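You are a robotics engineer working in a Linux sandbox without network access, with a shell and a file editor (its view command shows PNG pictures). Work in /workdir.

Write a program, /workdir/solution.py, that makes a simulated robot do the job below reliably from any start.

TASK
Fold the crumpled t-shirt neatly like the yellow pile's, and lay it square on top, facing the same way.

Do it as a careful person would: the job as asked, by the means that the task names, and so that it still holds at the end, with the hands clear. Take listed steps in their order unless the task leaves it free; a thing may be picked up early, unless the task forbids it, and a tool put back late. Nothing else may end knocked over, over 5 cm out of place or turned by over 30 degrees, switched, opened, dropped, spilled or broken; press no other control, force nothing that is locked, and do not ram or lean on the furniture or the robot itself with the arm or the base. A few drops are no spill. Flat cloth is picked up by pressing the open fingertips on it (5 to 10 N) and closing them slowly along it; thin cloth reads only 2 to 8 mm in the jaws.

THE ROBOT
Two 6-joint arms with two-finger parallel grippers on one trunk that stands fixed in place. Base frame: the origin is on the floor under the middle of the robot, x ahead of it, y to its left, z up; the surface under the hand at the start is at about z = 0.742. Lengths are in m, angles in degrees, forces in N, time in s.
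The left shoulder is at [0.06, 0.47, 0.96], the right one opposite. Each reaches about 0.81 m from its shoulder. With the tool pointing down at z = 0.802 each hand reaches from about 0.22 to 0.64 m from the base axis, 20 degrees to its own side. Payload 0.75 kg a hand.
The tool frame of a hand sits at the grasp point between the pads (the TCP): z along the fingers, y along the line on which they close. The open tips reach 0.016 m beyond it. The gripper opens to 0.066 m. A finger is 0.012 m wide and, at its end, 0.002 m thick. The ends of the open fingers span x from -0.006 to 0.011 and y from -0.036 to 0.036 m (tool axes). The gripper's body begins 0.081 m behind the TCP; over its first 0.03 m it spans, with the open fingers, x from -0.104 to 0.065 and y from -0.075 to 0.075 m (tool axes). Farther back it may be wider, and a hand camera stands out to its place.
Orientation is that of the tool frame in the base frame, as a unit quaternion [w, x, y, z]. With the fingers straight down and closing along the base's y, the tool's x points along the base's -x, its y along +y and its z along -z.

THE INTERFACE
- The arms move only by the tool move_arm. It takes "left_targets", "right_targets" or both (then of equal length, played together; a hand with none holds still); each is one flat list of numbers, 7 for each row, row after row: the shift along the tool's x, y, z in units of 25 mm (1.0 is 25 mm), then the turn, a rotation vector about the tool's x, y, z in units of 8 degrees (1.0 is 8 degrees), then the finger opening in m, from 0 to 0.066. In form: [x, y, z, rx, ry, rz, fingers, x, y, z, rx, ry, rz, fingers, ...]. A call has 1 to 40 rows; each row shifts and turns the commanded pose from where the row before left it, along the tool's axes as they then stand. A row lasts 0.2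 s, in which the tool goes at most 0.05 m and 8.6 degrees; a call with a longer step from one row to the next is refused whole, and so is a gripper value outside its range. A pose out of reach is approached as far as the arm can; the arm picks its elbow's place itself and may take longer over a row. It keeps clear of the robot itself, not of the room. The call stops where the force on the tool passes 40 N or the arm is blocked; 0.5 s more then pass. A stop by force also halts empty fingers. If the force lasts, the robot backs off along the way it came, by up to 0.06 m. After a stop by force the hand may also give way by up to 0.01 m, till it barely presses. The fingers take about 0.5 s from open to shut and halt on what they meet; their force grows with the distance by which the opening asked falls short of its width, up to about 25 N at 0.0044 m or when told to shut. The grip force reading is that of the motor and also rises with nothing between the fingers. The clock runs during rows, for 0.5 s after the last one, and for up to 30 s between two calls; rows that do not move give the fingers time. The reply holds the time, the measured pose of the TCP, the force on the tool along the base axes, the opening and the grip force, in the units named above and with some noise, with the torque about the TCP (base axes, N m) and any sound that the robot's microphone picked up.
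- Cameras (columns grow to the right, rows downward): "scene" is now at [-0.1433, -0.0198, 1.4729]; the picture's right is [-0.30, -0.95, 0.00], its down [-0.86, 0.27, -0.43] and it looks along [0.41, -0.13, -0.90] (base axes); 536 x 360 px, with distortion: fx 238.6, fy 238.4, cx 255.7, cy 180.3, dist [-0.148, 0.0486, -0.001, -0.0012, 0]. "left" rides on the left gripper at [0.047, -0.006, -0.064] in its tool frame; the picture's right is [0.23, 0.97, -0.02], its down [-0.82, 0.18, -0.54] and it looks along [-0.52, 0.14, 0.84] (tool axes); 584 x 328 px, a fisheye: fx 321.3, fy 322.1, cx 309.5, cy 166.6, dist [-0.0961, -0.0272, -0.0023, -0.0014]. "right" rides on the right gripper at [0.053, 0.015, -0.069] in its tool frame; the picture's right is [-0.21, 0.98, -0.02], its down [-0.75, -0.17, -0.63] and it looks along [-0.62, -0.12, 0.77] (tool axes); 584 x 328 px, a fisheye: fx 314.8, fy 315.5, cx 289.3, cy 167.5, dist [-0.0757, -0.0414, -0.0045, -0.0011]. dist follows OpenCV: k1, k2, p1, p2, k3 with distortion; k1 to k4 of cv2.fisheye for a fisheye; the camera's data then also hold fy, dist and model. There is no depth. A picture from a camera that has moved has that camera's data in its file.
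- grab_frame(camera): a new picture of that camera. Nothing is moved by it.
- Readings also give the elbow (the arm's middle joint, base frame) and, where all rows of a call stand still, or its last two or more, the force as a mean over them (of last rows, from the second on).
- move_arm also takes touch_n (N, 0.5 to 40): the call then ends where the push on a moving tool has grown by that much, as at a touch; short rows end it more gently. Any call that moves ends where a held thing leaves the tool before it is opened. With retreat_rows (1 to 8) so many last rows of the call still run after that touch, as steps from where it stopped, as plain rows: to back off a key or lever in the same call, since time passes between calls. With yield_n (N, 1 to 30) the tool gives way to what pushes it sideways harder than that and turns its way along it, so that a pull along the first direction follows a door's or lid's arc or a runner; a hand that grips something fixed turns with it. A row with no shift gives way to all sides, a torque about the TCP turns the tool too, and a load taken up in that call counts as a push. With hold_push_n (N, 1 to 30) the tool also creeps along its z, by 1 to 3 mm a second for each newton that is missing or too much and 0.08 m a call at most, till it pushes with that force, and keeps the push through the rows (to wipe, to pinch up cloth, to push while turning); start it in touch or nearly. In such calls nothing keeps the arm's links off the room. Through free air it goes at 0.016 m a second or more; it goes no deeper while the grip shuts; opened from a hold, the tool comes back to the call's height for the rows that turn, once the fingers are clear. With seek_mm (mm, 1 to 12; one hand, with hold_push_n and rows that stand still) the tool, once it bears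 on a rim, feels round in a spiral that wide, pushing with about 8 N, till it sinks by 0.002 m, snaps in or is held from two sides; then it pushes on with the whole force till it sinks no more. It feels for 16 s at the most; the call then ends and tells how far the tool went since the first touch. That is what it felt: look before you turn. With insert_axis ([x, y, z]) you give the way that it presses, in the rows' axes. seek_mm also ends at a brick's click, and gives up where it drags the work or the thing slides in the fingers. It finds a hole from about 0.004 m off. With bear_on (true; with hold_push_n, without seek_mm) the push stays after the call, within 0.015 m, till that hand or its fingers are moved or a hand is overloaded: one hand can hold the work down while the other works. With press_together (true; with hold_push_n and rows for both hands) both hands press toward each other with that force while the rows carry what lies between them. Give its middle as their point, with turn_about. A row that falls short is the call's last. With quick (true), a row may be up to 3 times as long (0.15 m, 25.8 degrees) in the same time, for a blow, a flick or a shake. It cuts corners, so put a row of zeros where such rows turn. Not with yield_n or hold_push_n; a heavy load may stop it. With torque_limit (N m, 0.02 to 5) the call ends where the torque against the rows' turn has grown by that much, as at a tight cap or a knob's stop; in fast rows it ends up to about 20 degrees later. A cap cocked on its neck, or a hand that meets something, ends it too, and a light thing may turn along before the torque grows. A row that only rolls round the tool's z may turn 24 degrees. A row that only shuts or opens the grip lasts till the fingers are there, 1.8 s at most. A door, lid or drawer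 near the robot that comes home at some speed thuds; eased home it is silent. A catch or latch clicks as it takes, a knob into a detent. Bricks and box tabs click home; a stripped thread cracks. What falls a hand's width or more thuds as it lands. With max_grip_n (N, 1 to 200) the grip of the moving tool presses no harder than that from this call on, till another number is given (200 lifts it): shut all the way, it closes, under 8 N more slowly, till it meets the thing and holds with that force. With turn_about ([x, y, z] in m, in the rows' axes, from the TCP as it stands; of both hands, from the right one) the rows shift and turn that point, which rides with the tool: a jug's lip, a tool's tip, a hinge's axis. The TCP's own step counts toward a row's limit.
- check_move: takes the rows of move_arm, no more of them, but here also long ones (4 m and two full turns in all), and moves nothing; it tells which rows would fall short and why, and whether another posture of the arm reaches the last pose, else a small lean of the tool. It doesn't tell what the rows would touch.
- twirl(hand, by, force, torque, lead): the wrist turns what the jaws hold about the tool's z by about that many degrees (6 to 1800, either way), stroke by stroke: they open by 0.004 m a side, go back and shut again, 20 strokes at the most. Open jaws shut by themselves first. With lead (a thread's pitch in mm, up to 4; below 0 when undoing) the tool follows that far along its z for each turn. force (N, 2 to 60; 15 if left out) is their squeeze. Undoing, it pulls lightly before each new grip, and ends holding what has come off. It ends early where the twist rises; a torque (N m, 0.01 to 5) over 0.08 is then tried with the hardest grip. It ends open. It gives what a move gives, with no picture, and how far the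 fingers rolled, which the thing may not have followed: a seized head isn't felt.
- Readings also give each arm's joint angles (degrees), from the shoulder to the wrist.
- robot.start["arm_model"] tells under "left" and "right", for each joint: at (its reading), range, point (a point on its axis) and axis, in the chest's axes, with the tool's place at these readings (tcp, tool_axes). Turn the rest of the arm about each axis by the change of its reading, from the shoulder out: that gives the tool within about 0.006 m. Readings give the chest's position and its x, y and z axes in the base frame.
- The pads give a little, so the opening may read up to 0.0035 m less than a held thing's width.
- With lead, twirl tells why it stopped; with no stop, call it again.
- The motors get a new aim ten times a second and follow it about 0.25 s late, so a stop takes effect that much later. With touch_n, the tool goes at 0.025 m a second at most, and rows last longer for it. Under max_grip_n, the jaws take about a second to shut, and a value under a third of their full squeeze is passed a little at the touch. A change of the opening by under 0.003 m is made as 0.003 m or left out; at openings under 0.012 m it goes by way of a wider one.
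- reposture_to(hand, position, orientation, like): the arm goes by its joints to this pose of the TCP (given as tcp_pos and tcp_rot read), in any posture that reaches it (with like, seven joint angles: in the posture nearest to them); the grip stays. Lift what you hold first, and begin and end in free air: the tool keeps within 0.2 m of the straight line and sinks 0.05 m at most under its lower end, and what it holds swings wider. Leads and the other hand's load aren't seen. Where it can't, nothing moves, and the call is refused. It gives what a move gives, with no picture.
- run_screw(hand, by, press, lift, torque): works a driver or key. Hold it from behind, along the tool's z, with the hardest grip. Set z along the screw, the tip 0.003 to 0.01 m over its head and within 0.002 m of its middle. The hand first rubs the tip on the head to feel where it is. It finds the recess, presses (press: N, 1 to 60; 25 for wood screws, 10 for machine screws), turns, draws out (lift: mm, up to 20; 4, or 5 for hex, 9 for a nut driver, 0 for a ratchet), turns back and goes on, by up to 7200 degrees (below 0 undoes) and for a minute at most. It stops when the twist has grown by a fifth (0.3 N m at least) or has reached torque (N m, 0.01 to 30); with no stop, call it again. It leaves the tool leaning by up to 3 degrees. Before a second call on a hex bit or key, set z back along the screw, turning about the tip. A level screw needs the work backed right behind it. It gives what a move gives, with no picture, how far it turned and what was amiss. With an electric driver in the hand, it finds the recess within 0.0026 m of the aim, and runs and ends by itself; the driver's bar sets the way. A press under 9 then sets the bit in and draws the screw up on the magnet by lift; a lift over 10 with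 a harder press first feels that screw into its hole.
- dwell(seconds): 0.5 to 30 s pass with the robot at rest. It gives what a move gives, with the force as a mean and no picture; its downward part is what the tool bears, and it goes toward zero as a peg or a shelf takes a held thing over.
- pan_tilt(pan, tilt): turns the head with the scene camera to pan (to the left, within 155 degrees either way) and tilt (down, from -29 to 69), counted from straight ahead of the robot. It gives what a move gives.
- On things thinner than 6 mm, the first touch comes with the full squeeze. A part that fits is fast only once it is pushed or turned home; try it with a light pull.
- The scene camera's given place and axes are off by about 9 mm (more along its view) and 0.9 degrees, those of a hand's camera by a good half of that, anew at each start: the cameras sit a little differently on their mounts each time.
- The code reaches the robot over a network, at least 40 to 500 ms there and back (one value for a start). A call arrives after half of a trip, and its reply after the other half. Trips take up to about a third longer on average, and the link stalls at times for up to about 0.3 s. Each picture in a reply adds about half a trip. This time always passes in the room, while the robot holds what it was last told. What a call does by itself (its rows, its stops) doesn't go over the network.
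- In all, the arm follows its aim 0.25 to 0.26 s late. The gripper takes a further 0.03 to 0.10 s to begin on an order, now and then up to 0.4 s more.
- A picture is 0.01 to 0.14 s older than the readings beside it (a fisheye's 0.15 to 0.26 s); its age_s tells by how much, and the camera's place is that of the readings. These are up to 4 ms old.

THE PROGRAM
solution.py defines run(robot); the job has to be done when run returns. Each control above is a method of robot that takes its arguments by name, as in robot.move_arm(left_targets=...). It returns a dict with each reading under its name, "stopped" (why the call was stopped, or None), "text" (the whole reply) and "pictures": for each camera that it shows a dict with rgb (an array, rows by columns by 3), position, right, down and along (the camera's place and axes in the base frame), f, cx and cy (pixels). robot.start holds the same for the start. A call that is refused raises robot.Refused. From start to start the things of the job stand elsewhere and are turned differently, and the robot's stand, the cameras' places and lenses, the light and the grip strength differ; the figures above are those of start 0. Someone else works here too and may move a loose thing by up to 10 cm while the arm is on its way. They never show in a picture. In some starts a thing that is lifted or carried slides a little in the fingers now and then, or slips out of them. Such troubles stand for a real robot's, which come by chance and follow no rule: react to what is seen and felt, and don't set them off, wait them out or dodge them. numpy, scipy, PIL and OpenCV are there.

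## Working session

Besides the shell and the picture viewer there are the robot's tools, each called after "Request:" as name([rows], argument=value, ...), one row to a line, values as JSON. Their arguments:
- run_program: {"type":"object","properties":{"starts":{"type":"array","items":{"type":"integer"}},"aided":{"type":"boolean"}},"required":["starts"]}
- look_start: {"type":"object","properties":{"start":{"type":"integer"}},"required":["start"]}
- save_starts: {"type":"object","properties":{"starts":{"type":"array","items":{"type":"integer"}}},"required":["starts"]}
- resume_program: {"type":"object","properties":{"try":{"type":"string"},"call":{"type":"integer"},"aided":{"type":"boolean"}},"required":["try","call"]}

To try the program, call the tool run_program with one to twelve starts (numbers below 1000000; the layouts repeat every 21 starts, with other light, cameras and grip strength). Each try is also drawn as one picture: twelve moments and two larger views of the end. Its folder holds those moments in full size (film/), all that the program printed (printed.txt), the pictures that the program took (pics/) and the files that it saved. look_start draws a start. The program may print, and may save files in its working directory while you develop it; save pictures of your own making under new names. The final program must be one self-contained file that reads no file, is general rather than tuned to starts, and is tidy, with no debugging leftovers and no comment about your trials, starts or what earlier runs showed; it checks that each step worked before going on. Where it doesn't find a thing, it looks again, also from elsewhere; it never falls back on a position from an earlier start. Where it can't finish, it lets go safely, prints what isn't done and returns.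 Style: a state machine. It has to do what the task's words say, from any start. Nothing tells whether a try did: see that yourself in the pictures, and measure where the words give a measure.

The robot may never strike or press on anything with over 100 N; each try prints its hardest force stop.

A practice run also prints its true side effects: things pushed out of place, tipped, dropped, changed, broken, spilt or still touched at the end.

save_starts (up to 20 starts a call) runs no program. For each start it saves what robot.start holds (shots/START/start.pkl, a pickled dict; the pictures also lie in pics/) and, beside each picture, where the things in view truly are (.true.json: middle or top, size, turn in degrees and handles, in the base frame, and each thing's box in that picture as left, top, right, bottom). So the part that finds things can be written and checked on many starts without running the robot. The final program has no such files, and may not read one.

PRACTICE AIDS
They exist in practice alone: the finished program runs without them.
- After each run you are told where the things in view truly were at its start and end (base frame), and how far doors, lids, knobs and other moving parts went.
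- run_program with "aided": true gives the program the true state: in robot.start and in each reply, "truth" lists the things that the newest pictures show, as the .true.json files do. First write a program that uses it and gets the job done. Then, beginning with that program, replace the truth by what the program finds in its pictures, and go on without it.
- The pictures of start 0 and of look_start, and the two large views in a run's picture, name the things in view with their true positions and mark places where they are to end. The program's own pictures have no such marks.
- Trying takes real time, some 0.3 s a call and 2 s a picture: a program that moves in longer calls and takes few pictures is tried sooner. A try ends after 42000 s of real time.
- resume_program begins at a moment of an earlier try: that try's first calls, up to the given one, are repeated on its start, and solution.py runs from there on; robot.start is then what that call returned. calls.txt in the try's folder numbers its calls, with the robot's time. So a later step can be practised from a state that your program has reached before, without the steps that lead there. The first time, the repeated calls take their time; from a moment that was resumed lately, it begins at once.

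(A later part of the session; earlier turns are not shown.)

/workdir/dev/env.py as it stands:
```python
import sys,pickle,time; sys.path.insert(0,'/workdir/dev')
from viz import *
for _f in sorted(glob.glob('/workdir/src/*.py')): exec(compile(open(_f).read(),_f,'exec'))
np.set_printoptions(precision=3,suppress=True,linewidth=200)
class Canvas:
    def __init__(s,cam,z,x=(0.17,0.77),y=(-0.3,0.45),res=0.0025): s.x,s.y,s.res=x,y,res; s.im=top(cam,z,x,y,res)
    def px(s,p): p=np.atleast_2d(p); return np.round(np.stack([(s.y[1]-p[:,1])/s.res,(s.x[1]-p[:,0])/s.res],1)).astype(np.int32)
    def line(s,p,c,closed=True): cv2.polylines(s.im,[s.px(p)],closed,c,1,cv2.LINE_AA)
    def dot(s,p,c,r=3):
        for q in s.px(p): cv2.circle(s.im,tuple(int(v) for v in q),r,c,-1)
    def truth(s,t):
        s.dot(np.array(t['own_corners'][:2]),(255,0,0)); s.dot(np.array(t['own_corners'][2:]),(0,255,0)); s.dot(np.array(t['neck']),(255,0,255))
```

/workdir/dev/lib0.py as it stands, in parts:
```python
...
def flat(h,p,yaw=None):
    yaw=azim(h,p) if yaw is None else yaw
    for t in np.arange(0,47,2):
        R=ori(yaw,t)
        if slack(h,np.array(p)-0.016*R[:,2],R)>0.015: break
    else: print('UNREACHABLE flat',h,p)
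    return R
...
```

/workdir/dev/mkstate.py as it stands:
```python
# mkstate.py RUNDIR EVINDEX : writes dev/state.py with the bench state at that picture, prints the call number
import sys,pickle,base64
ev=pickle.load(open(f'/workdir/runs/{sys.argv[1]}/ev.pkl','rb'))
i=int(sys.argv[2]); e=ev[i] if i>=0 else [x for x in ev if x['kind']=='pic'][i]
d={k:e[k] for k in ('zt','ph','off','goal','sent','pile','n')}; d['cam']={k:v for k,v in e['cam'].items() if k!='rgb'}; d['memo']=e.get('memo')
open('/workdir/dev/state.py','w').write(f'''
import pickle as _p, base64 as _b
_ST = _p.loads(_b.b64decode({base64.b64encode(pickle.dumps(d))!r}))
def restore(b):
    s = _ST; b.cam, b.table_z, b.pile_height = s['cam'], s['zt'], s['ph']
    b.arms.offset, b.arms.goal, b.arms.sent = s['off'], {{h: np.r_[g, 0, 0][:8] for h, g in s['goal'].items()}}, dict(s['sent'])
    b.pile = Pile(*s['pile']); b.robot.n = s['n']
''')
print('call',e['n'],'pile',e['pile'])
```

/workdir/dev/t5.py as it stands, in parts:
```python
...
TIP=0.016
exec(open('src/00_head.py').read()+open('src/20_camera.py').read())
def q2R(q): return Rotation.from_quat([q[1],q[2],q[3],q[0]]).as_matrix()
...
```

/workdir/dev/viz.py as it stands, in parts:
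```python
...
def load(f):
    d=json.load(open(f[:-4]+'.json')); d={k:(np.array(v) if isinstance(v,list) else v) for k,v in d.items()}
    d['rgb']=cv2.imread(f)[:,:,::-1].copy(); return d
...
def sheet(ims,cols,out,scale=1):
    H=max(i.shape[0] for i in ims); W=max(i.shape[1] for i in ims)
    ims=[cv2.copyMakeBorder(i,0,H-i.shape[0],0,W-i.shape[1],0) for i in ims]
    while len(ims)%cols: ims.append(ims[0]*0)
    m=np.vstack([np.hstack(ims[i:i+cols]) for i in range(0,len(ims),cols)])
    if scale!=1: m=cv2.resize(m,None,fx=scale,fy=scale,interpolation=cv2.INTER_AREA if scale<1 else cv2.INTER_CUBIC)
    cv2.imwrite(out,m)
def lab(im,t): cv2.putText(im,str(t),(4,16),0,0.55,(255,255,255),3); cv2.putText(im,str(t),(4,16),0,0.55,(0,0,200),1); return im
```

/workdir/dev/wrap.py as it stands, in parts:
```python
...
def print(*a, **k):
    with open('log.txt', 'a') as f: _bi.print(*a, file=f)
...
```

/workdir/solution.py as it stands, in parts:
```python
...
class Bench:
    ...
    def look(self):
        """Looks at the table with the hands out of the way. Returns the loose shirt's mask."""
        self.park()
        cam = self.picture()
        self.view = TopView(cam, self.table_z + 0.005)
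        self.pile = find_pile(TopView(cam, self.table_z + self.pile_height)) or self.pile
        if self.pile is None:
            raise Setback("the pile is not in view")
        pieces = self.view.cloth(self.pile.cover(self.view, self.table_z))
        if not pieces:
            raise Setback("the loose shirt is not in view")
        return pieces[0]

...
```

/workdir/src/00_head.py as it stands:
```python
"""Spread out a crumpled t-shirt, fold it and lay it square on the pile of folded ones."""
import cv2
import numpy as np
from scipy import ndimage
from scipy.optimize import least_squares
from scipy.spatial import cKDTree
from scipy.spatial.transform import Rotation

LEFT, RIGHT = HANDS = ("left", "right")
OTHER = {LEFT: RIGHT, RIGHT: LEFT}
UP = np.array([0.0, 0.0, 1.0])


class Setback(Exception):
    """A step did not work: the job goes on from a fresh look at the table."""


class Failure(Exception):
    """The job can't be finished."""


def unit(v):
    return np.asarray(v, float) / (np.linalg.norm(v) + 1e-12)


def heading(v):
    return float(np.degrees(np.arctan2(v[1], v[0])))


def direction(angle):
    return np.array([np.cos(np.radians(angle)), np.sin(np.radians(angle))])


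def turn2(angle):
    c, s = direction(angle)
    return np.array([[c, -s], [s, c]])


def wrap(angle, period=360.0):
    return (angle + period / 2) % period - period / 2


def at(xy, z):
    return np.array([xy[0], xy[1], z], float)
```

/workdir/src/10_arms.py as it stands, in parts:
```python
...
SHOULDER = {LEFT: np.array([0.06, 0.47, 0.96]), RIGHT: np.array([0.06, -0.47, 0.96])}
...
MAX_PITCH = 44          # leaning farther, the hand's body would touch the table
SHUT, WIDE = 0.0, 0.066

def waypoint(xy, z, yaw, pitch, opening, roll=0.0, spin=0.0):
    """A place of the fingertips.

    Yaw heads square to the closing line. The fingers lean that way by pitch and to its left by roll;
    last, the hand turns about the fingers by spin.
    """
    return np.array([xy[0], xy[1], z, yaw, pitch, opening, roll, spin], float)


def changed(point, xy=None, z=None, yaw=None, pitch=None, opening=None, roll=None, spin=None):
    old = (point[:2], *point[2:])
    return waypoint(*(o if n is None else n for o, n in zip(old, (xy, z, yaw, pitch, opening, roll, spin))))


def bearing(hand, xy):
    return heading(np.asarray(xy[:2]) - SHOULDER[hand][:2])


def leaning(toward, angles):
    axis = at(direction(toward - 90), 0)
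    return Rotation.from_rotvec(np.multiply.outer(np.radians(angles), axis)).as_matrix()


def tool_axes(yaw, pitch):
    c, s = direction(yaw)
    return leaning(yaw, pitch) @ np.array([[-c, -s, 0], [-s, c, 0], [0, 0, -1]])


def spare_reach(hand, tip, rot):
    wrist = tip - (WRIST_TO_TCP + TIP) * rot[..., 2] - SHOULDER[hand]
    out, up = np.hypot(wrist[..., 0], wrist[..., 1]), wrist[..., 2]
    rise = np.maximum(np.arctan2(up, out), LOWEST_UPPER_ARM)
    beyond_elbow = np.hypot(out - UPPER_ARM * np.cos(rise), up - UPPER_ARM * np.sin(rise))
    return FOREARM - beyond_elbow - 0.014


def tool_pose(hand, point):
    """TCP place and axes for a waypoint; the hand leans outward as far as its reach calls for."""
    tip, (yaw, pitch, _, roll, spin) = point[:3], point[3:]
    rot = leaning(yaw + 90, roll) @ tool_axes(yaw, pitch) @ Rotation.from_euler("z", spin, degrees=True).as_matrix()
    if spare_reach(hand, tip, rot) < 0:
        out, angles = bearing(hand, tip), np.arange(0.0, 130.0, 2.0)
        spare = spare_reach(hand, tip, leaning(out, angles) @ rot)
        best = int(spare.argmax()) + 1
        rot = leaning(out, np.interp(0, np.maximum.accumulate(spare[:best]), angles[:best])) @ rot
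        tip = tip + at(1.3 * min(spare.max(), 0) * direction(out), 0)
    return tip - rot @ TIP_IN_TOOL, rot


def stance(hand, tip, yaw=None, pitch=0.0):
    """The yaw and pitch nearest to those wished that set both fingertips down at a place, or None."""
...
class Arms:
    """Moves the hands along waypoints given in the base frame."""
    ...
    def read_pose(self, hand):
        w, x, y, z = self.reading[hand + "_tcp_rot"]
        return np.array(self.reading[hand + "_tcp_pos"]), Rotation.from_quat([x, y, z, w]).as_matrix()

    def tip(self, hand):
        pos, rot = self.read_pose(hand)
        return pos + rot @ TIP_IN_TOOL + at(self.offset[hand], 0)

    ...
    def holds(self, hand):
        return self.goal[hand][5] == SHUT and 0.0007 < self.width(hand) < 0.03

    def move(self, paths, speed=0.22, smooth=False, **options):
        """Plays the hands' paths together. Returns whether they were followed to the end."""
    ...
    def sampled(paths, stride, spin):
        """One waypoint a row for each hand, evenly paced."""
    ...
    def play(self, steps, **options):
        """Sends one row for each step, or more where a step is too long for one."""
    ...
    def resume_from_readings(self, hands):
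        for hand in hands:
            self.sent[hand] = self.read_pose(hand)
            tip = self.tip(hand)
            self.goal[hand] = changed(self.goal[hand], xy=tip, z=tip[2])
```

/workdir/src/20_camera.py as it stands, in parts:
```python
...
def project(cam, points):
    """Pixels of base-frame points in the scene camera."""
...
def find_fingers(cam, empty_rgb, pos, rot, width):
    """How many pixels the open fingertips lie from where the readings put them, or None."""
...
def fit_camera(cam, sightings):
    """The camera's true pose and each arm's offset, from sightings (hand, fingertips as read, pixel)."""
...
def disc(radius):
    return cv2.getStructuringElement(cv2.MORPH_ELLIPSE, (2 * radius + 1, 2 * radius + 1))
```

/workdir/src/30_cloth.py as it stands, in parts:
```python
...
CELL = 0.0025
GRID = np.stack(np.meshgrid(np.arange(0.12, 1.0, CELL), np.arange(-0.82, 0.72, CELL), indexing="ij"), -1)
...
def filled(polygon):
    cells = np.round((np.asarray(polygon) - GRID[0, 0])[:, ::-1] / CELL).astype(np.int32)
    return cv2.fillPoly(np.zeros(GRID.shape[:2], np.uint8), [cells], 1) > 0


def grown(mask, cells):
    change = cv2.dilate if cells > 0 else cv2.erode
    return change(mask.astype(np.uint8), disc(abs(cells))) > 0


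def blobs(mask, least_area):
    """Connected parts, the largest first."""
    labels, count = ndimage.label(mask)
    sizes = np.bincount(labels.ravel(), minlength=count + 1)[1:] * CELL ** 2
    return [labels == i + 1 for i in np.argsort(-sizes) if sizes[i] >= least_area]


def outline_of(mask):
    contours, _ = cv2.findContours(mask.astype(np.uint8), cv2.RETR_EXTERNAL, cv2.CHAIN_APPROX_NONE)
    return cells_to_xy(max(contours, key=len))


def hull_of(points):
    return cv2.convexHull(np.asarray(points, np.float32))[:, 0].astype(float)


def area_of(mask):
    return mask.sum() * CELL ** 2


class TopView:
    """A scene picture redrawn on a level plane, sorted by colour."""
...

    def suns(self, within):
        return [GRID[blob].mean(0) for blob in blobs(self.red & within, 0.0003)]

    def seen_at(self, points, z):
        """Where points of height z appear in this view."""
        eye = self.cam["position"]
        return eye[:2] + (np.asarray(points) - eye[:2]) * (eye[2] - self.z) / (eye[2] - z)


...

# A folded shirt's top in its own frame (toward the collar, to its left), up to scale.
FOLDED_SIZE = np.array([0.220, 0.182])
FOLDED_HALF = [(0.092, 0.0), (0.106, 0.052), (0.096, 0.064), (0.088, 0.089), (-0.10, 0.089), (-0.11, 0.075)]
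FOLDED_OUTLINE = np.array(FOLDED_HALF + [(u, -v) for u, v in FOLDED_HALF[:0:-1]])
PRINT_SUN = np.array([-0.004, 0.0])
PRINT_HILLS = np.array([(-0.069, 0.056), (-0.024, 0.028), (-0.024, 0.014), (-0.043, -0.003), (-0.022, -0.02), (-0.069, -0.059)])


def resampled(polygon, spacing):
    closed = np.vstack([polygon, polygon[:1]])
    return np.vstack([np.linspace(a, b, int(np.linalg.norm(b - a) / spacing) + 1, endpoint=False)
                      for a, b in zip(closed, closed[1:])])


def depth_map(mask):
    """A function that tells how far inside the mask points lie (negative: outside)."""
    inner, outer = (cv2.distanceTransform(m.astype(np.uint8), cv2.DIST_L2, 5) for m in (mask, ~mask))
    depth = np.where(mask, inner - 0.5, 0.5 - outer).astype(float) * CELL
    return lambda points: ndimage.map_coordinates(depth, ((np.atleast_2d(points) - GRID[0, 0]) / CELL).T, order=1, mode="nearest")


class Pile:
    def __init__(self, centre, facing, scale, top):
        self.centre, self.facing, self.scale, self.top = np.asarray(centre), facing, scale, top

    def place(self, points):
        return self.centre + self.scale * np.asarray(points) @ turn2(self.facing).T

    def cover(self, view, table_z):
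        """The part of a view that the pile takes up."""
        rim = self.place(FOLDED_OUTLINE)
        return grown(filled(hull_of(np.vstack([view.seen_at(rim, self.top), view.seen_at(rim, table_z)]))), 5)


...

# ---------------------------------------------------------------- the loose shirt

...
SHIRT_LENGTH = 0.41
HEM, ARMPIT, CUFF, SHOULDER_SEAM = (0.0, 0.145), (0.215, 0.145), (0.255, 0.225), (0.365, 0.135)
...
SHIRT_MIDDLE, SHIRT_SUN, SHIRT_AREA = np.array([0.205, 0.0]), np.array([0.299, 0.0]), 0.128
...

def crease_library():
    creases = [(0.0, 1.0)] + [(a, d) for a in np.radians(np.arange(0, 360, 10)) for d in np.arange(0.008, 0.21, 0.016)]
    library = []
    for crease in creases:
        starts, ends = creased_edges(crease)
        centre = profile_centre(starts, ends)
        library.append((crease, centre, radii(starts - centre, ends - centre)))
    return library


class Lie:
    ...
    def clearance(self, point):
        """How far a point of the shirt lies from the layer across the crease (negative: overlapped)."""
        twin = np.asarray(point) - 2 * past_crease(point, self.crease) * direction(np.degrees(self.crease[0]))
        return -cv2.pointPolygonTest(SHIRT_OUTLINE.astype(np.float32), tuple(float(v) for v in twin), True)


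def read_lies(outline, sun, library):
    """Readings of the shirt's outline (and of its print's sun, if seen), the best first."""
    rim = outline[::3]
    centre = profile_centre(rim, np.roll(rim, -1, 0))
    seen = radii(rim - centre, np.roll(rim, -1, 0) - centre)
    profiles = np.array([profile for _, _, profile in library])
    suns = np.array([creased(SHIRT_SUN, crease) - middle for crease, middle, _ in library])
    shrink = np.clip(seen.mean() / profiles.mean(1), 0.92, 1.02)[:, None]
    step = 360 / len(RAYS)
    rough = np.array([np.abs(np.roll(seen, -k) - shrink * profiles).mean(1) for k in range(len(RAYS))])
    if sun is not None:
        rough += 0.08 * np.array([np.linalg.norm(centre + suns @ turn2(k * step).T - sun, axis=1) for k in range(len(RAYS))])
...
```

```bash
cd /workdir && python3 - <<'E'
import re
def sub(path, old, new):
    s=open(path).read(); assert s.count(old)==1, (path, old, s.count(old)); open(path,'w').write(s.replace(old,new))
sub('src/00_head.py','''def at(xy, z):
    return np.array([xy[0], xy[1], z], float)
''','''def at(xy, z):
    return np.array([xy[0], xy[1], z], float)


class Frame:
    """A place on the table with a heading. Its own coordinates are: ahead, to the left."""

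    def __init__(self, centre, facing):
        self.centre, self.facing = np.asarray(centre, float), float(facing)

    def place(self, points):
        return self.centre + np.asarray(points) @ turn2(self.facing).T

    def local(self, points):
        return (np.asarray(points) - self.centre) @ turn2(self.facing)
''')
a='src/10_arms.py'
sub(a,'''def waypoint(xy, z, yaw, pitch, opening, roll=0.0, spin=0.0):
    """A place of the fingertips.

    Yaw heads square to the closing line. The fingers lean that way by pitch and to its left by roll;
    last, the hand turns about the fingers by spin.
    """
    return np.array([xy[0], xy[1], z, yaw, pitch, opening, roll, spin], float)


def changed(point, xy=None, z=None, yaw=None, pitch=None, opening=None, roll=None, spin=None):
    old = (point[:2], *point[2:])
    return waypoint(*(o if n is None else n for o, n in zip(old, (xy, z, yaw, pitch, opening, roll, spin))))
''','''def waypoint(xy, z, yaw, pitch, opening, roll=0.0):
    """A place of the fingertips. Yaw heads square to the closing line; they lean that way by pitch, to its left by roll."""
    return np.array([xy[0], xy[1], z, yaw, pitch, opening, roll], float)


def changed(point, xy=None, z=None, yaw=None, pitch=None, opening=None, roll=None):
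    old = (point[:2], *point[2:])
    return waypoint(*(o if n is None else n for o, n in zip(old, (xy, z, yaw, pitch, opening, roll))))
''')
sub(a,'''    tip, (yaw, pitch, _, roll, spin) = point[:3], point[3:]
    rot = leaning(yaw + 90, roll) @ tool_axes(yaw, pitch) @ Rotation.from_euler("z", spin, degrees=True).as_matrix()
''','''    tip, (yaw, pitch, _, roll) = point[:3], point[3:]
    rot = leaning(yaw + 90, roll) @ tool_axes(yaw, pitch)
''')
sub('dev/mkstate.py','np.r_[g, 0, 0][:8]','np.r_[g, 0][:7]')
c='src/30_cloth.py'
sub(c,'''    def suns(self, within):
        return [GRID[blob].mean(0) for blob in blobs(self.red & within, 0.0003)]
''','''    def prints(self, cloth):
        """The chest prints on some cloth, each as a frame at its sun, facing the collar, and the mask of its hills."""
        found = []
        for blob in blobs(self.red & cloth, 0.0003):
            sun = np.array(cv2.minEnclosingCircle(GRID[blob].astype(np.float32))[0])
            hills = blobs(self.dark & grown(cloth, -3) & (np.linalg.norm(GRID - sun, axis=2) < 0.1), 0.0012)
            if hills:
                found.append((Frame(sun, heading(sun - GRID[hills[0]].mean(0))), hills[0]))
        return found
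''')
s=open(c).read()
i=s.index('# A folded shirt\'s top in its own frame'); j=s.index('def resampled')
s=s[:i]+'''# A folded shirt's top in its own frame (toward the collar, to its left), up to scale.
FOLDED_SIZE = np.array([0.231, 0.191])
FOLDED_HALF = [(0.087, 0.0), (0.101, 0.052), (0.091, 0.064), (0.083, 0.089), (-0.105, 0.089), (-0.115, 0.075)]
FOLDED_OUTLINE = np.array(FOLDED_HALF + [(u, -v) for u, v in FOLDED_HALF[:0:-1]])
PRINT_SUN = np.array([-0.009, 0.0])
PRINT_HILLS = np.array([(-0.074, 0.056), (-0.029, 0.028), (-0.029, 0.014), (-0.048, -0.003), (-0.027, -0.02), (-0.074, -0.059)])


'''+s[j:]
i=s.index('class Pile:'); j=s.index('# ---------------------------------------------------------------- the loose shirt')
s=s[:i]+'''class Box(Frame):
    """A rectangle on the table; its size is length, width."""

    def __init__(self, centre, facing, size):
        super().__init__(centre, facing)
        self.size = np.asarray(size, float)
        self.corners = self.place(self.size / 2 * [(1, 1), (-1, 1), (-1, -1), (1, -1)])

    def cover(self, view, low, high):
        """The part of a view taken up by this rectangle between two heights."""
        return filled(hull_of(np.vstack([view.seen_at(self.corners, low), view.seen_at(self.corners, high)])))


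def find_piles(view):
    """The folded shirts whose print and outline show in a view of their tops' plane, the clearest first."""
    pieces = view.cloth()
    if not pieces:
        return []
    cloth = np.any(pieces, axis=0)
    in_cloth = depth_map(cloth)
    rim, ridge = resampled(FOLDED_OUTLINE, 0.01), resampled(PRINT_HILLS, 0.008)
    outward = np.array([unit(v) for v in np.roll(rim, -1, 0) - np.roll(rim, 1, 0)]) @ turn2(-90).T
    found = []
    for sun, hills in view.prints(cloth):
        in_hills = depth_map(hills)
        skyline = outward @ turn2(sun.facing).T @ unit(sun.centre - view.cam["position"][:2]) > 0.15

        def misses(x):
            top, scale = Frame(x[:2], np.degrees(x[2])), x[3]
            depth = in_cloth(top.place(scale * rim))
            return np.r_[np.where(skyline, depth, np.minimum(depth, 0)), in_hills(top.place(scale * ridge)),
                         4 * (top.place(scale * PRINT_SUN) - sun.centre)]

        fit = least_squares(misses, [*sun.centre, np.radians(sun.facing), 1.0], loss="cauchy", f_scale=0.003, x_scale=[1, 1, 10, 10])
        misfit = np.minimum(np.abs(fit.fun), 0.01).mean()
        if misfit < 0.003 and 0.85 < fit.x[3] < 1.15:
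            found.append((misfit, Box(fit.x[:2], np.degrees(fit.x[2]), fit.x[3] * FOLDED_SIZE)))
    return [pile for _, pile in sorted(found, key=lambda f: f[0])]


'''+s[j:]
s=s.replace('def crease_library():','@functools.cache\ndef crease_library():').replace('def read_lies(outline, sun, library):','def read_lies(outline, sun):').replace('    rim = outline[::3]\n','    rim, library = outline[::3], crease_library()\n')
s=s.rstrip('\n')+'''


class Shirt:
    """The loose shirt as a top view shows it."""

    def __init__(self, view, mask):
        self.mask, self.outline, self.area, self.depth = mask, outline_of(mask), area_of(mask), depth_map(mask)
        self.sun = next((sun for sun, _ in view.prints(mask)), None)

    def just_inside(self, point, inset=0.018):
        cloth = GRID[self.mask]
        return point + inset * unit(cloth[np.linalg.norm(cloth - point, axis=1) < 0.05].mean(0) - point)

    def far_end(self, origin):
        return self.just_inside(self.outline[np.linalg.norm(self.outline - origin, axis=1).argmax()])

    def corners(self):
        """Places just inside the outline's corners, the sharpest first."""
        share = cv2.filter2D(self.mask.astype(np.float32), -1, disc(12) / disc(12).sum())
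        bluntness = share[tuple(np.round((self.outline - GRID[0, 0]) / CELL).astype(int).T)]
        tips = []
        for point in self.outline[np.argsort(bluntness)]:
            if len(tips) < 5 and all(np.linalg.norm(point - tip) > 0.07 for tip in tips):
                tips.append(point)
        return [self.just_inside(tip) for tip in tips]

    def sides(self):
        """For each side whose shoulder lies free: a place on that shoulder and one on the hem below it, or None.

        First comes the side that brings the print up when the shirt is laid out from it.
        """
        if self.area < 0.48 * SHIRT_AREA:
            return []
        lie = read_lies(self.outline, self.sun and self.sun.centre)[0]
        if lie.cost > (220 if self.area > 0.86 * SHIRT_AREA else 140):
            return []
        inner, sides = outline_of(grown(self.mask, -6)), []
        for side in ([1, 1], [1, -1])[::1 if self.sun else -1]:
            shoulder, hem = np.multiply(SHOULDER_SEAM, side), np.multiply(HEM, side)
            overlapped = lie.clearance(shoulder) < (-0.03 if self.area > 0.86 * SHIRT_AREA else 0.02)
            if overlapped or abs(self.depth(lie.place(shoulder))[0]) > 0.03:
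                continue
            top, bottom = inner[np.linalg.norm(inner - lie.place(shoulder), axis=1).argmin()], None
            if lie.clearance(hem) > -0.035 and abs(self.depth(lie.place(hem))[0]) < 0.035:
                near = self.outline[np.linalg.norm(self.outline - lie.place(hem), axis=1) < 0.07]
                outward = lie.place(hem) - lie.place(hem + np.multiply([0.004, -0.004], side))
                bottom = self.just_inside(near[(near @ outward).argmax()], 0.02)
            sides.append((top, bottom))
        return sides

    def fold_line(self, half_width):
        """The shoulder and hem ends of the crease right of the middle, if the shirt lies flat with its print up."""
        if self.sun is None or self.area < 0.8 * SHIRT_AREA:
            return None
        u, v = self.sun.local(self.outline).T
        flank = (-0.26 < u) & (u < -0.12) & (v < -0.06)
        if flank.sum() < 30:
            return None
        line = np.polyfit(u[flank], v[flank], 1)
        body = Frame(self.sun.centre, self.sun.facing + np.degrees(np.arctan(line[0])))
        u_cloth, v_cloth = body.local(GRID[self.mask]).T
        crease = u_cloth[np.abs(v_cloth + half_width) < CELL]
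        if np.std(v[flank] - np.polyval(line, u[flank])) > 0.004 or abs(line[1] + HEM[1]) > 0.03 or not len(crease):
            return None
        hem_width = np.ptp(v_cloth[u_cloth < crease.min() + 0.05])
        if abs(crease.min() + SHIRT_SUN[0]) > 0.03 or not 0.06 < crease.max() < 0.12 or hem_width < 1.82 * HEM[1]:
            return None
        return body.place([(crease.max() - 0.016, -half_width), (crease.min() + 0.016, -half_width)])

    def box(self):
        """The rectangle round a folded shirt, facing its collar, or None if its print doesn't show."""
        if self.sun is None:
            return None
        rim = resampled(hull_of(self.outline), 0.004)
        chords = (np.roll(rim, -8, 0) - rim) @ [1, 1j]
        square = np.degrees(np.angle((chords ** 4 / np.abs(chords) ** 2).sum())) / 4
        axes = Frame(self.sun.centre, self.sun.facing + wrap(square - self.sun.facing, 90))
        low, high = np.percentile(axes.local(self.outline), [2, 98], axis=0)
        return Box(axes.place((low + high) / 2), wrap(axes.facing), high - low)


'''
open(c,'w').write(s)
sub('src/00_head.py','import cv2\n','import functools\n\nimport cv2\n')
sub('src/00_head.py','from scipy.spatial import cKDTree\n','')
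E
cat > src/40_bench.py <<'E'
# ---------------------------------------------------------------- looking, touching, pinching

ROUGH_TABLE_Z = 0.742
PARKED = {LEFT: waypoint((0.27, 0.52), 1.04, 0, 0, WIDE), RIGHT: waypoint((0.27, -0.60), 1.06, 0, 0, WIDE)}
SIGHTING_PLACES = [{LEFT: (0.30, 0.38), RIGHT: (0.32, -0.48)}, {LEFT: (0.55, 0.33), RIGHT: (0.30, -0.22)},
                   {LEFT: (0.42, 0.30), RIGHT: (0.35, -0.03)}, {LEFT: (0.45, 0.10), RIGHT: (0.52, -0.25)},
                   {LEFT: (0.29, 0.10), RIGHT: (0.58, -0.48)}]
BRISK = {"speed": 0.4, "quick": True}


class Bench:
    """The robot at the table: what it has measured there and its basic handling of cloth."""

    def __init__(self, robot):
        self.robot, self.arms = robot, Arms(robot)
        self.cam = self.pile = None
        self.table_z, self.pile_height = ROUGH_TABLE_Z, 0.04

    def picture(self):
        picture = self.robot.grab_frame(camera="scene")["pictures"]["scene"]
        return {**(self.cam or picture), "rgb": picture["rgb"]}

    def over(self, xy, height, yaw, pitch=0.0, opening=SHUT, roll=0.0):
        return waypoint(xy, self.table_z + height, yaw, pitch, opening, roll)

    def grip(self, hand, xy, yaw=None, pitch=0.0, opening=0.035):
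        """The open fingertips set on the table at a place, or None if the hand can't do that."""
        pose = stance(hand, at(xy, self.table_z), yaw, pitch)
        return pose and self.over(xy, 0, *pose, opening)

    def go(self, paths, **options):
        if not self.arms.move(paths, **options):
            raise Setback(f"a move fell short ({self.arms.reading['stopped'] or 'out of reach'})")

    def carry(self, paths, speed=0.15):
        self.go(paths, speed=speed, smooth=True)
        if not all(self.arms.holds(hand) for hand in paths):
            raise Setback("the cloth slipped out of the fingers")

    def park(self):
        """Takes the open hands out of the camera's way."""
        goal = self.arms.goal
        away = [hand for hand in HANDS if goal[hand][5] != SHUT and np.linalg.norm(goal[hand][:3] - PARKED[hand][:3]) > 0.01]
        if away:
            self.go({hand: [changed(goal[hand], z=max(goal[hand][2], self.table_z + 0.14)),
                            changed(PARKED[hand], opening=goal[hand][5])] for hand in away}, **BRISK)

    def look(self, thickness=0.006):
        """Finds the pile anew, where it shows. Returns the shirt that lies beside it, or None."""
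        self.park()
        cam, top = self.picture(), self.table_z + self.pile_height
        piles = find_piles(TopView(cam, top))
        if self.pile:
            piles = [pile for pile in piles if np.linalg.norm(pile.centre - self.pile.centre) < 0.13] + [self.pile]
        if not piles:
            raise Setback("the pile is not in view")
        self.pile, view = piles[0], TopView(cam, self.table_z + thickness)
        pieces = view.cloth(leave_out=grown(self.pile.cover(view, self.table_z, top), 2))
        return Shirt(view, pieces[0]) if pieces else None

    def calibrate(self):
        """Shows the fingertips to the scene camera at several places to find its true pose."""
        self.cam = None
        self.arms.offset = {hand: np.zeros(2) for hand in HANDS}
        self.park()
        empty, sightings = self.picture(), []
        for places in SIGHTING_PLACES:
            self.go({hand: [self.over(xy, 0.115, 0, 0, WIDE)] for hand, xy in places.items()})
            cam = self.picture()
            for hand in HANDS:
                pos, rot = self.arms.read_pose(hand)
                shift = find_fingers(cam, empty["rgb"], pos, rot, self.arms.width(hand))
                if shift is not None:
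                    sightings.append((hand, self.arms.tip(hand), project(cam, self.arms.tip(hand)) + shift))
        if min(sum(s[0] == hand for s in sightings) for hand in HANDS) < 3:
            raise Setback("the fingertips were not seen")
        cam, offset, misfit = fit_camera(empty, sightings)
        if misfit > 2:
            raise Setback("the fingertips' sightings don't agree")
        self.cam, self.arms.offset = cam, offset

    def touch(self, hand, xy, highest, lowest):
        """The height of what lies at a place, by two touches that agree."""
        pose = stance(hand, at(xy, self.table_z + lowest))
        if pose is None:
            raise Setback("a place to touch is out of reach")
        self.go({hand: [self.over(xy, highest + 0.06, *pose, 0.03), self.over(xy, highest, *pose, 0.03)]})
        heights = [np.inf]
        for _ in range(8):
            if self.arms.move({hand: [self.over(xy, lowest, *pose, 0.03)]}, touch_n=4):
                break
            heights.append(self.arms.tip(hand)[2])
            if abs(heights[-1] - heights[-2]) < 0.0015:
                return heights[-1]
        raise Setback("nothing was felt where a surface should be")

    def pinch(self, grips):
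        """Presses the open fingertips on the cloth at a waypoint for each hand, and shuts them along it."""
        arms = self.arms

        def above(hand, lift, correction=(0, 0)):
            grip = grips[hand]
            lower_tip = grip[5] / 2 * abs(tool_pose(hand, grip)[1][2, 1])
            return changed(grip, xy=grip[:2] + correction, z=grip[2] + lower_tip + lift)

        self.go({hand: [above(hand, 0.10)] for hand in grips}, **BRISK)
        self.go({hand: [above(hand, 0.03)] for hand in grips})
        lag = {hand: above(hand, 0.03)[:3] - arms.tip(hand) for hand in grips}
        skid = {hand: 0.003 * direction(bearing(hand, grips[hand])) for hand in grips}
        self.go({hand: [above(hand, 0.003 + lag[hand][2], lag[hand][:2] - skid[hand])] for hand in grips}, speed=0.08)
        still = {hand: arms.goal[hand] for hand in grips}
        shut = {hand: changed(still[hand], opening=SHUT) for hand in grips}
        arms.play([still, still, still, shut, shut, shut], hold_push_n=6)
        arms.resume_from_readings(list(grips))
        if not all(arms.holds(hand) for hand in grips):
            raise Setback("a pinch came up empty")

    def hang(self, end, span, path, tilt=0.0):
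        """Lifts cloth that both hands hold and lays it down.

        The hands stay a span apart across the frame `end`; the path gives places ahead of it with heights.
        In the air, the fingers lean toward each other by tilt.
        """
        goal = dict(self.arms.goal)
        swing = wrap(end.facing + 90 - heading(goal[LEFT] - goal[RIGHT]))
        rise, descent = {}, {}
        for hand, side in ((LEFT, 1), (RIGHT, -1)):
            pitch = goal[hand][4] if tilt else 0.0
            points = [self.over(end.place([ahead, side * span / 2]), height, goal[hand][3] + swing,
                                pitch - side * tilt * min(height / 0.14, 1)) for ahead, height in path]
            rise[hand], descent[hand] = [changed(goal[hand], z=goal[hand][2] + 0.04), points[0]], points[1:]
        self.carry(rise, speed=0.18)
        self.carry(descent)

    def shove(self, hand, places, facings):
        """Presses the spread fingertips on a folded shirt and slides it, turning with them, through these places."""
        pitches = np.arange(0.0, MAX_PITCH + 1)
        z = self.table_z + 0.012

        def least_pitch(xy, yaw):
            spare = spare_reach(hand, at(xy, z), tool_axes(yaw, pitches))
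            return pitches[(spare >= 0).argmax()] if spare.max() >= 0 else MAX_PITCH - 1000 * spare.max()

        def strain(turn):
            return max(least_pitch(xy, facing + turn) for xy, facing in zip(places, facings)) + 0.1 * abs(turn)

        turn = min(np.arange(-90.0, 91.0, 5.0), key=strain)
        path = [waypoint(xy, z, facing + turn, min(least_pitch(xy, facing + turn), MAX_PITCH), WIDE)
                for xy, facing in zip(places, facings)]
        self.go({hand: [changed(path[0], z=z + 0.09)]}, **BRISK)
        self.go({hand: [path[0]]}, speed=0.12)
        steps = [{hand: path[0]}] * 2 + self.arms.sampled({hand: np.array(path)}, 0.02, 7.5)
        self.arms.play(steps, hold_push_n=3)
        self.arms.resume_from_readings([hand])
        self.withdraw([hand])

    def withdraw(self, hands, opening=None):
        """Draws hands back along their fingers."""
        goal = self.arms.goal
        clear = {hand: goal[hand][:3] - 0.07 * tool_pose(hand, goal[hand])[1][:, 2] for hand in hands}
        self.go({hand: [changed(goal[hand], opening=opening),
                        changed(goal[hand], xy=clear[hand], z=clear[hand][2], opening=opening)] for hand in hands})

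    def let_go(self, opening=0.04):
        shut = [hand for hand in HANDS if self.arms.goal[hand][5] == SHUT]
        if shut:
            self.withdraw(shut, opening)

    def set_down(self):
        """Lowers cloth that hangs from the hands onto the free part of the table, and lets go."""
        goal = self.arms.goal
        high = [hand for hand in HANDS if goal[hand][5] == SHUT and goal[hand][2] > self.table_z + 0.16]
        if any(self.arms.holds(hand) for hand in high):
            middle = np.mean([goal[hand][:2] for hand in high], axis=0)
            shift = np.clip(middle, (0.42, 0.08), (0.48, 0.15)) - middle
            self.arms.move({hand: [changed(goal[hand], xy=goal[hand][:2] + shift, z=self.table_z + 0.08)] for hand in high})
        self.let_go()


E
cat > src/50_job.py <<'E'
# ---------------------------------------------------------------- the job

# Ways of laying down cloth that hangs from both hands: (distance ahead of where the hands end, height).
DRAPE = [(0.38, 0.37), (0.30, 0.32), (0.18, 0.25), (0.08, 0.14), (0.0, 0.014)]
ZIGZAG = [(0.075, 0.35), (0.055, 0.31), (-0.075, 0.205), (-0.195, 0.15), (-0.29, 0.135), (-0.29, 0.135),
          (-0.225, 0.125), (-0.145, 0.085), (-0.075, 0.045), (0.0, 0.022)]
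DOUBLE_OVER = [(-0.23, 0.255), (-0.22, 0.225), (-0.14, 0.14), (-0.05, 0.06), (0.0, 0.03)]

HEAD_POSES = [(-5, 50), (-12, 55), (3, 46)]
FREE_YAW = {LEFT: -40.0, RIGHT: 45.0}
THICKNESS = (0.006, 0.013, 0.02)    # of the shirt with no fold, with its sides folded, and folded in half
MOST_STEPS = 90


class Job:
    """The state machine: each state is a method that does one step and returns the next state."""

    def __init__(self, robot):
        self.bench = Bench(robot)
        self.visits = collections.Counter()
        self.surveyed = False
        self.folds = 0          # how many of the two folds have been made
        self.spreads = 0        # how often in a row the shirt has been laid out by one side
        self.grips = None       # where the next step takes the cloth
        self.packet = None      # the folded shirt's rectangle
        self.from_sun = None    # that rectangle in the frame of the shirt's print

    def run(self):
        state = self.survey
        while state:
            self.visits[state.__name__] += 1
            if self.visits.total() > MOST_STEPS:
                raise Failure("it took too many steps")
            try:
                state = state()
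            except Setback as setback:
                print(f"{state.__name__}: {setback}")
                state = self.recover

    @property
    def free_y(self):
        """The table is free to the left of this line."""
        return float(np.clip(self.bench.pile.corners[:, 1].max(), -0.19, -0.10))

    def recover(self):
        self.bench.set_down()
        return self.assess if self.surveyed else self.survey

    def survey(self):
        """Calibrates the camera, finds the shirt and the pile, and feels how high the table and the pile are."""
        bench = self.bench
        if self.visits["survey"] > 2 * len(HEAD_POSES):
            raise Failure("the shirt and the pile were not found")
        pan, tilt = HEAD_POSES[(self.visits["survey"] - 1) % len(HEAD_POSES)]
        bench.robot.pan_tilt(pan=pan, tilt=tilt)
        bench.calibrate()
        shirt = bench.look()
        if shirt is None:
            raise Setback("the loose shirt is not in view")
        bare = np.array([(0.40, 0.36), (0.30, 0.40), (0.52, 0.38), (0.36, 0.05)])
        bench.table_z = bench.touch(LEFT, bare[np.maximum(shirt.depth(bare), -0.08).argmin()], 0.025, -0.025)
        bench.pile_height = bench.touch(RIGHT, bench.pile.place([0.015, 0]), 0.075, 0.005) - bench.table_z
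        self.surveyed = True
        return self.assess

    def assess(self):
        """Looks at what the last step has left and chooses the next one."""
        shirt = self.bench.look(THICKNESS[self.folds])
        if shirt is None:
            return self.inspect
        state = self.folds and (self.plan_half_fold if self.folds == 1 else self.plan_stacking)(shirt)
        if not state:
            self.folds, self.from_sun = 0, None
        return state or self.plan_side_folds(shirt) or self.plan_unfolding(shirt)

    # Unfolding

    def plan_unfolding(self, shirt):
        bench = self.bench
        sides = shirt.sides()
        for shoulder, hem in sides:
            if hem is not None and shoulder[1] > hem[1] and self.spreads < 4:
                swing = heading(shoulder - hem) - 90
                self.grips = {hand: bench.grip(hand, xy, FREE_YAW[hand] + swing) for hand, xy in zip(HANDS, (shoulder, hem))}
                if all(grip is not None for grip in self.grips.values()):
                    return self.spread
        corners = shirt.corners()
        first = self.visits["draw_out"] % 3
        places = [shoulder for shoulder, _ in sides] + corners[first:] + corners[:first]
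        for hand, state in ((LEFT, self.draw_out), (RIGHT, self.fetch)):
            for xy in places + [GRID[shirt.mask].mean(0)]:
                self.grips = {hand: bench.grip(hand, xy)}
                if self.grips[hand] is not None:
                    return state
        raise Failure("the shirt lies out of reach")

    def fetch(self):
        """Brings the shirt to where the left hand reaches it."""
        bench, grip = self.bench, self.grips[RIGHT]
        bench.pinch(self.grips)
        bench.carry({RIGHT: [changed(grip, z=grip[2] + 0.3), bench.over((0.42, 0.1), 0.4, 55), bench.over((0.42, 0.1), 0.08, 55)]})
        bench.let_go()
        return self.assess

    def draw_out(self):
        """Hangs the shirt from one corner and trails it along the table, so that the opposite corner lies farthest."""
        bench, grip = self.bench, self.grips[LEFT]
        self.spreads = 0
        bench.pinch(self.grips)
        bench.carry({LEFT: [changed(grip, z=grip[2] + 0.1), bench.over((0.44, self.free_y + 0.06), 0.52, -55)]}, speed=0.22)
        bench.carry({LEFT: [bench.over((0.44, self.free_y + 0.55), 0.04, -55)]}, speed=0.22)
        return self.stretch

    def stretch(self):
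        """Takes the trailing corner as well and lays the shirt out between the two."""
        bench = self.bench
        held, shirt = bench.arms.tip(LEFT)[:2], bench.look()
        grip = shirt and bench.grip(RIGHT, shirt.far_end(held), FREE_YAW[RIGHT])
        if grip is None or np.linalg.norm(grip[:2] - held) < 0.2:
            raise Setback("the trailing corner can't be taken")
        bench.pinch({RIGHT: grip})
        path = [(0.95 * ahead, 0.92 * height) for ahead, height in DRAPE]
        bench.hang(Frame((0.355, 0.16), -20), np.linalg.norm(grip[:2] - held), path)
        bench.let_go()
        return self.assess

    def spread(self):
        """Hangs the shirt from the shoulder and the hem of one side and lays it out flat."""
        bench = self.bench
        self.spreads += 1
        bench.pinch(self.grips)
        bench.hang(Frame((0.32, self.free_y + 0.24), 0), 0.335, DRAPE)
        bench.let_go()
        return self.assess

    # Folding

    def plan_side_folds(self, shirt):
        crease = shirt.fold_line(0.45 * self.bench.pile.size[1])
        if crease is None:
            return None
        along = heading(crease[0] - crease[1])
        yaws = {LEFT: along - 180, RIGHT: along}
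        self.grips = {hand: self.bench.grip(hand, xy, yaws[hand]) for hand, xy in zip(HANDS, crease)}
        if abs(along - 90) < 60 and all(grip is not None and abs(grip[3] - yaws[hand]) < 32 for hand, grip in self.grips.items()):
            return self.fold_sides

    def fold_sides(self):
        """Lifts the shirt by one crease, so that this side falls behind it, and lays it down over the other side."""
        bench = self.bench
        span = np.linalg.norm(self.grips[LEFT][:2] - self.grips[RIGHT][:2]) + 0.01
        bench.pinch(self.grips)
        bench.hang(Frame((0.51, self.free_y + 0.245), 20), span, ZIGZAG)
        self.folds = 1
        bench.let_go()
        return self.assess

    def plan_half_fold(self, shirt):
        strip, width = shirt.box(), self.bench.pile.size[1]
        if strip is None or abs(strip.size[0] - SHIRT_LENGTH) > 0.04 or not -0.03 < strip.size[1] - width < 0.025:
            return None
        if abs(strip.local(shirt.sun.centre)[1]) > 0.025 or shirt.area < 0.8 * strip.size.prod():
            return None
        u, v = strip.local(shirt.outline).T
        waist = v[np.abs(u) < 0.03]
        middle = (waist[waist > 0].mean() + waist[waist < 0].mean()) / 2
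        yaw = strip.facing - 90
        self.grips = {hand: self.bench.grip(hand, strip.place([-0.003, middle + across]), yaw, pitch, 0.045)
                      for hand, across, pitch in ((LEFT, -0.054, 0), (RIGHT, 0.054, 30))}
        if all(grip is not None and abs(grip[3] - yaw) < 16 for grip in self.grips.values()):
            return self.fold_in_half

    def fold_in_half(self):
        """Lifts the strip by its middle and lays it down with the collar's half on top."""
        bench = self.bench
        bench.pinch(self.grips)
        bench.hang(Frame((0.48, -0.01), -55), 0.116, DOUBLE_OVER, tilt=24)
        self.folds = 2
        bench.let_go(0.025)
        return self.assess

    # Stacking

    def plan_stacking(self, shirt):
        pile = self.bench.pile
        if shirt.sun is None:
            return None
        if self.from_sun is None:
            box = shirt.box()
            if np.abs(box.size - pile.size).max() > 0.04 or shirt.area < 0.75 * box.size.prod():
                return None
            self.from_sun = Box(shirt.sun.local(box.centre), box.facing - shirt.sun.facing, box.size)
        self.packet = self.packet_at(shirt.sun)
        behind, aside = pile.local(self.packet.centre)
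        lined_up = 0.24 < behind < 0.30 and abs(aside) < 0.008 and abs(wrap(self.packet.facing - pile.facing)) < 4
        return self.stack if lined_up or self.visits["line_up"] > 3 else self.line_up

    def packet_at(self, sun):
        return Box(sun.place(self.from_sun.centre), wrap(sun.facing + self.from_sun.facing), self.from_sun.size)

    def line_up(self):
        """Slides the folded shirt round the pile until it lies behind it, facing the same way."""
        pile, shoulder = self.bench.pile, SHOULDER[RIGHT][:2]
        start, end = self.packet.place([-0.055, 0]), pile.place([0.265 - 0.055, 0])
        places, facings = [start], [self.packet.facing]
        if np.linalg.norm(end - start) > 0.07:
            clear = max(np.linalg.norm(pile.corners - shoulder, axis=1).max() + 0.07, np.linalg.norm(end - shoulder))
            first = max(np.linalg.norm(start - shoulder), clear)
            for radius, angle in np.linspace((first, bearing(RIGHT, start)), (clear, bearing(RIGHT, end)), 6):
                places.append(shoulder + radius * direction(angle))
                facings.append(angle)
        self.bench.shove(RIGHT, places + [end], facings + [pile.facing])
        return self.assess

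    def stack(self):
        """Lifts the folded edge and draws the shirt up onto the pile."""
        bench, pile = self.bench, self.bench.pile
        spine, yaw = -self.packet.size[0] / 2, pile.facing + 90
        grip = bench.over(self.packet.place([spine + 0.017, 0]), 0, yaw, opening=WIDE)
        bench.pinch({RIGHT: grip})
        end = spine + 0.042
        path = [(grip[:2], 0.04, 10), (grip[:2] + 0.01 * direction(pile.facing), 0.13, 30), (pile.place([0.08, 0]), 0.14, 30),
                (pile.place([end + 0.045, 0]), 0.14, 20), (pile.place([end + 0.015, 0]), 0.10, 15), (pile.place([end, 0]), 0.065, 15)]
        bench.carry({RIGHT: [bench.over(xy, height, yaw, roll=-roll) for xy, height, roll in path]}, speed=0.12)
        bench.let_go(0.035)
        return self.inspect

    def inspect(self):
        bench = self.bench
        bench.park()
        view = TopView(bench.picture(), bench.table_z + bench.pile_height + THICKNESS[2])
        for sun, _ in view.prints(view.cloth()[0]):
            packet = self.packet_at(sun)
            print("RESULT", bench.pile.local(packet.centre), wrap(packet.facing - bench.pile.facing), packet.size)


def run(robot):
    job = Job(robot)
    try:
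        job.run()
    except Failure as failure:
        print(f"The shirt is not folded on the pile: {failure}.")
E
sed -i 's/^import functools$/import collections\nimport functools/' src/00_head.py
cat > dev/t9.py <<'E'
# t9.py RUN starts... : replays the choice of action on every look
import sys; sys.path.insert(0,'/workdir/dev')
from env import *
class R: start=pickle.load(open('/workdir/shots/0/start.pkl','rb'))
ims=[]
for a in sys.argv[1:]:
    r,*idx=a.split(':'); ev=pickle.load(open(f'runs/{r.replace("_","_start")}/ev.pkl','rb'))
    for i,e in enumerate(ev):
        if e['kind']!='pic' or 'look' not in e['who'] or (idx and str(i) not in idx) or i==0: continue
        j=Job(R); b=j.bench; b.table_z,b.pile_height=e['zt'],e['ph']; b.park=lambda:0; b.picture=lambda:e['cam']
        j.folds=int(os.environ.get('F',(e.get('memo') or {}).get('folds',0)))
        b.pile=Box(e['pile'][0],e['pile'][1],FOLDED_SIZE)
        t=time.time(); st=j.assess(); t=time.time()-t; sh=b.look(THICKNESS[j.folds])
        cv=Canvas(e['cam'],e['zt']+THICKNESS[j.folds],res=float(os.environ.get('RES',0.003))); cv.line(sh.outline,(255,255,255))
        if st.__name__=='draw_out': cv.dot(np.array(sh.corners()[:3]),(0,255,0),2)
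        for h,g in (j.grips or {}).items(): cv.dot(g[:2],(0,0,255) if h=='left' else (0,0,0),3)
        cost=read_lies(sh.outline,sh.sun and sh.sun.centre)[0].cost if sh.area>0.06 else 0
        if j.folds: bx=sh.box(); cv.line(bx.corners,(0,0,255)); print(a,bx.centre,bx.facing,bx.size,bx.local(sh.sun.centre),sh.sun.facing,sh.area/bx.size.prod())
        ims.append(lab(cv.im,f'{r[4:]}:{i} {st.__name__} {sh.area:.3f} {cost:.0f}'))
sheet(ims,int(os.environ.get('COLS',8)),'m1.png')
E
F=1 python3 dev/t9.py 010_4:3 017_4:1; F=2 python3 dev/t9.py 023_4:3 025_4:1 028_4:1; python3 dev/t9.py 007_{0,1,4,7,8,11,12} 007_{2,3,5,13,19}:1
```

```text
010_4:3 [0.451 0.082] 88.47368088888737 [0.422 0.179] [0.106 0.019] 84.60981781829925 0.9313950582961535
017_4:1 [0.443 0.042] 124.53722129765015 [0.429 0.178] [0.099 0.015] 116.15154751814842 0.929282365594153
023_4:3 [0.457 0.051] 166.77168253424423 [0.237 0.198] [-0.005  0.014] 160.5453055100442 0.8801612978541785
025_4:1 [0.407 0.079] 138.91708479037828 [0.232 0.195] [-0.001  0.01 ] 134.98324570976686 0.9103674985989629
028_4:1 [ 0.455 -0.067] 31.361644392124163 [0.222 0.192] [0.014 0.01 ] 29.257098729136104 0.9148730705732377
```

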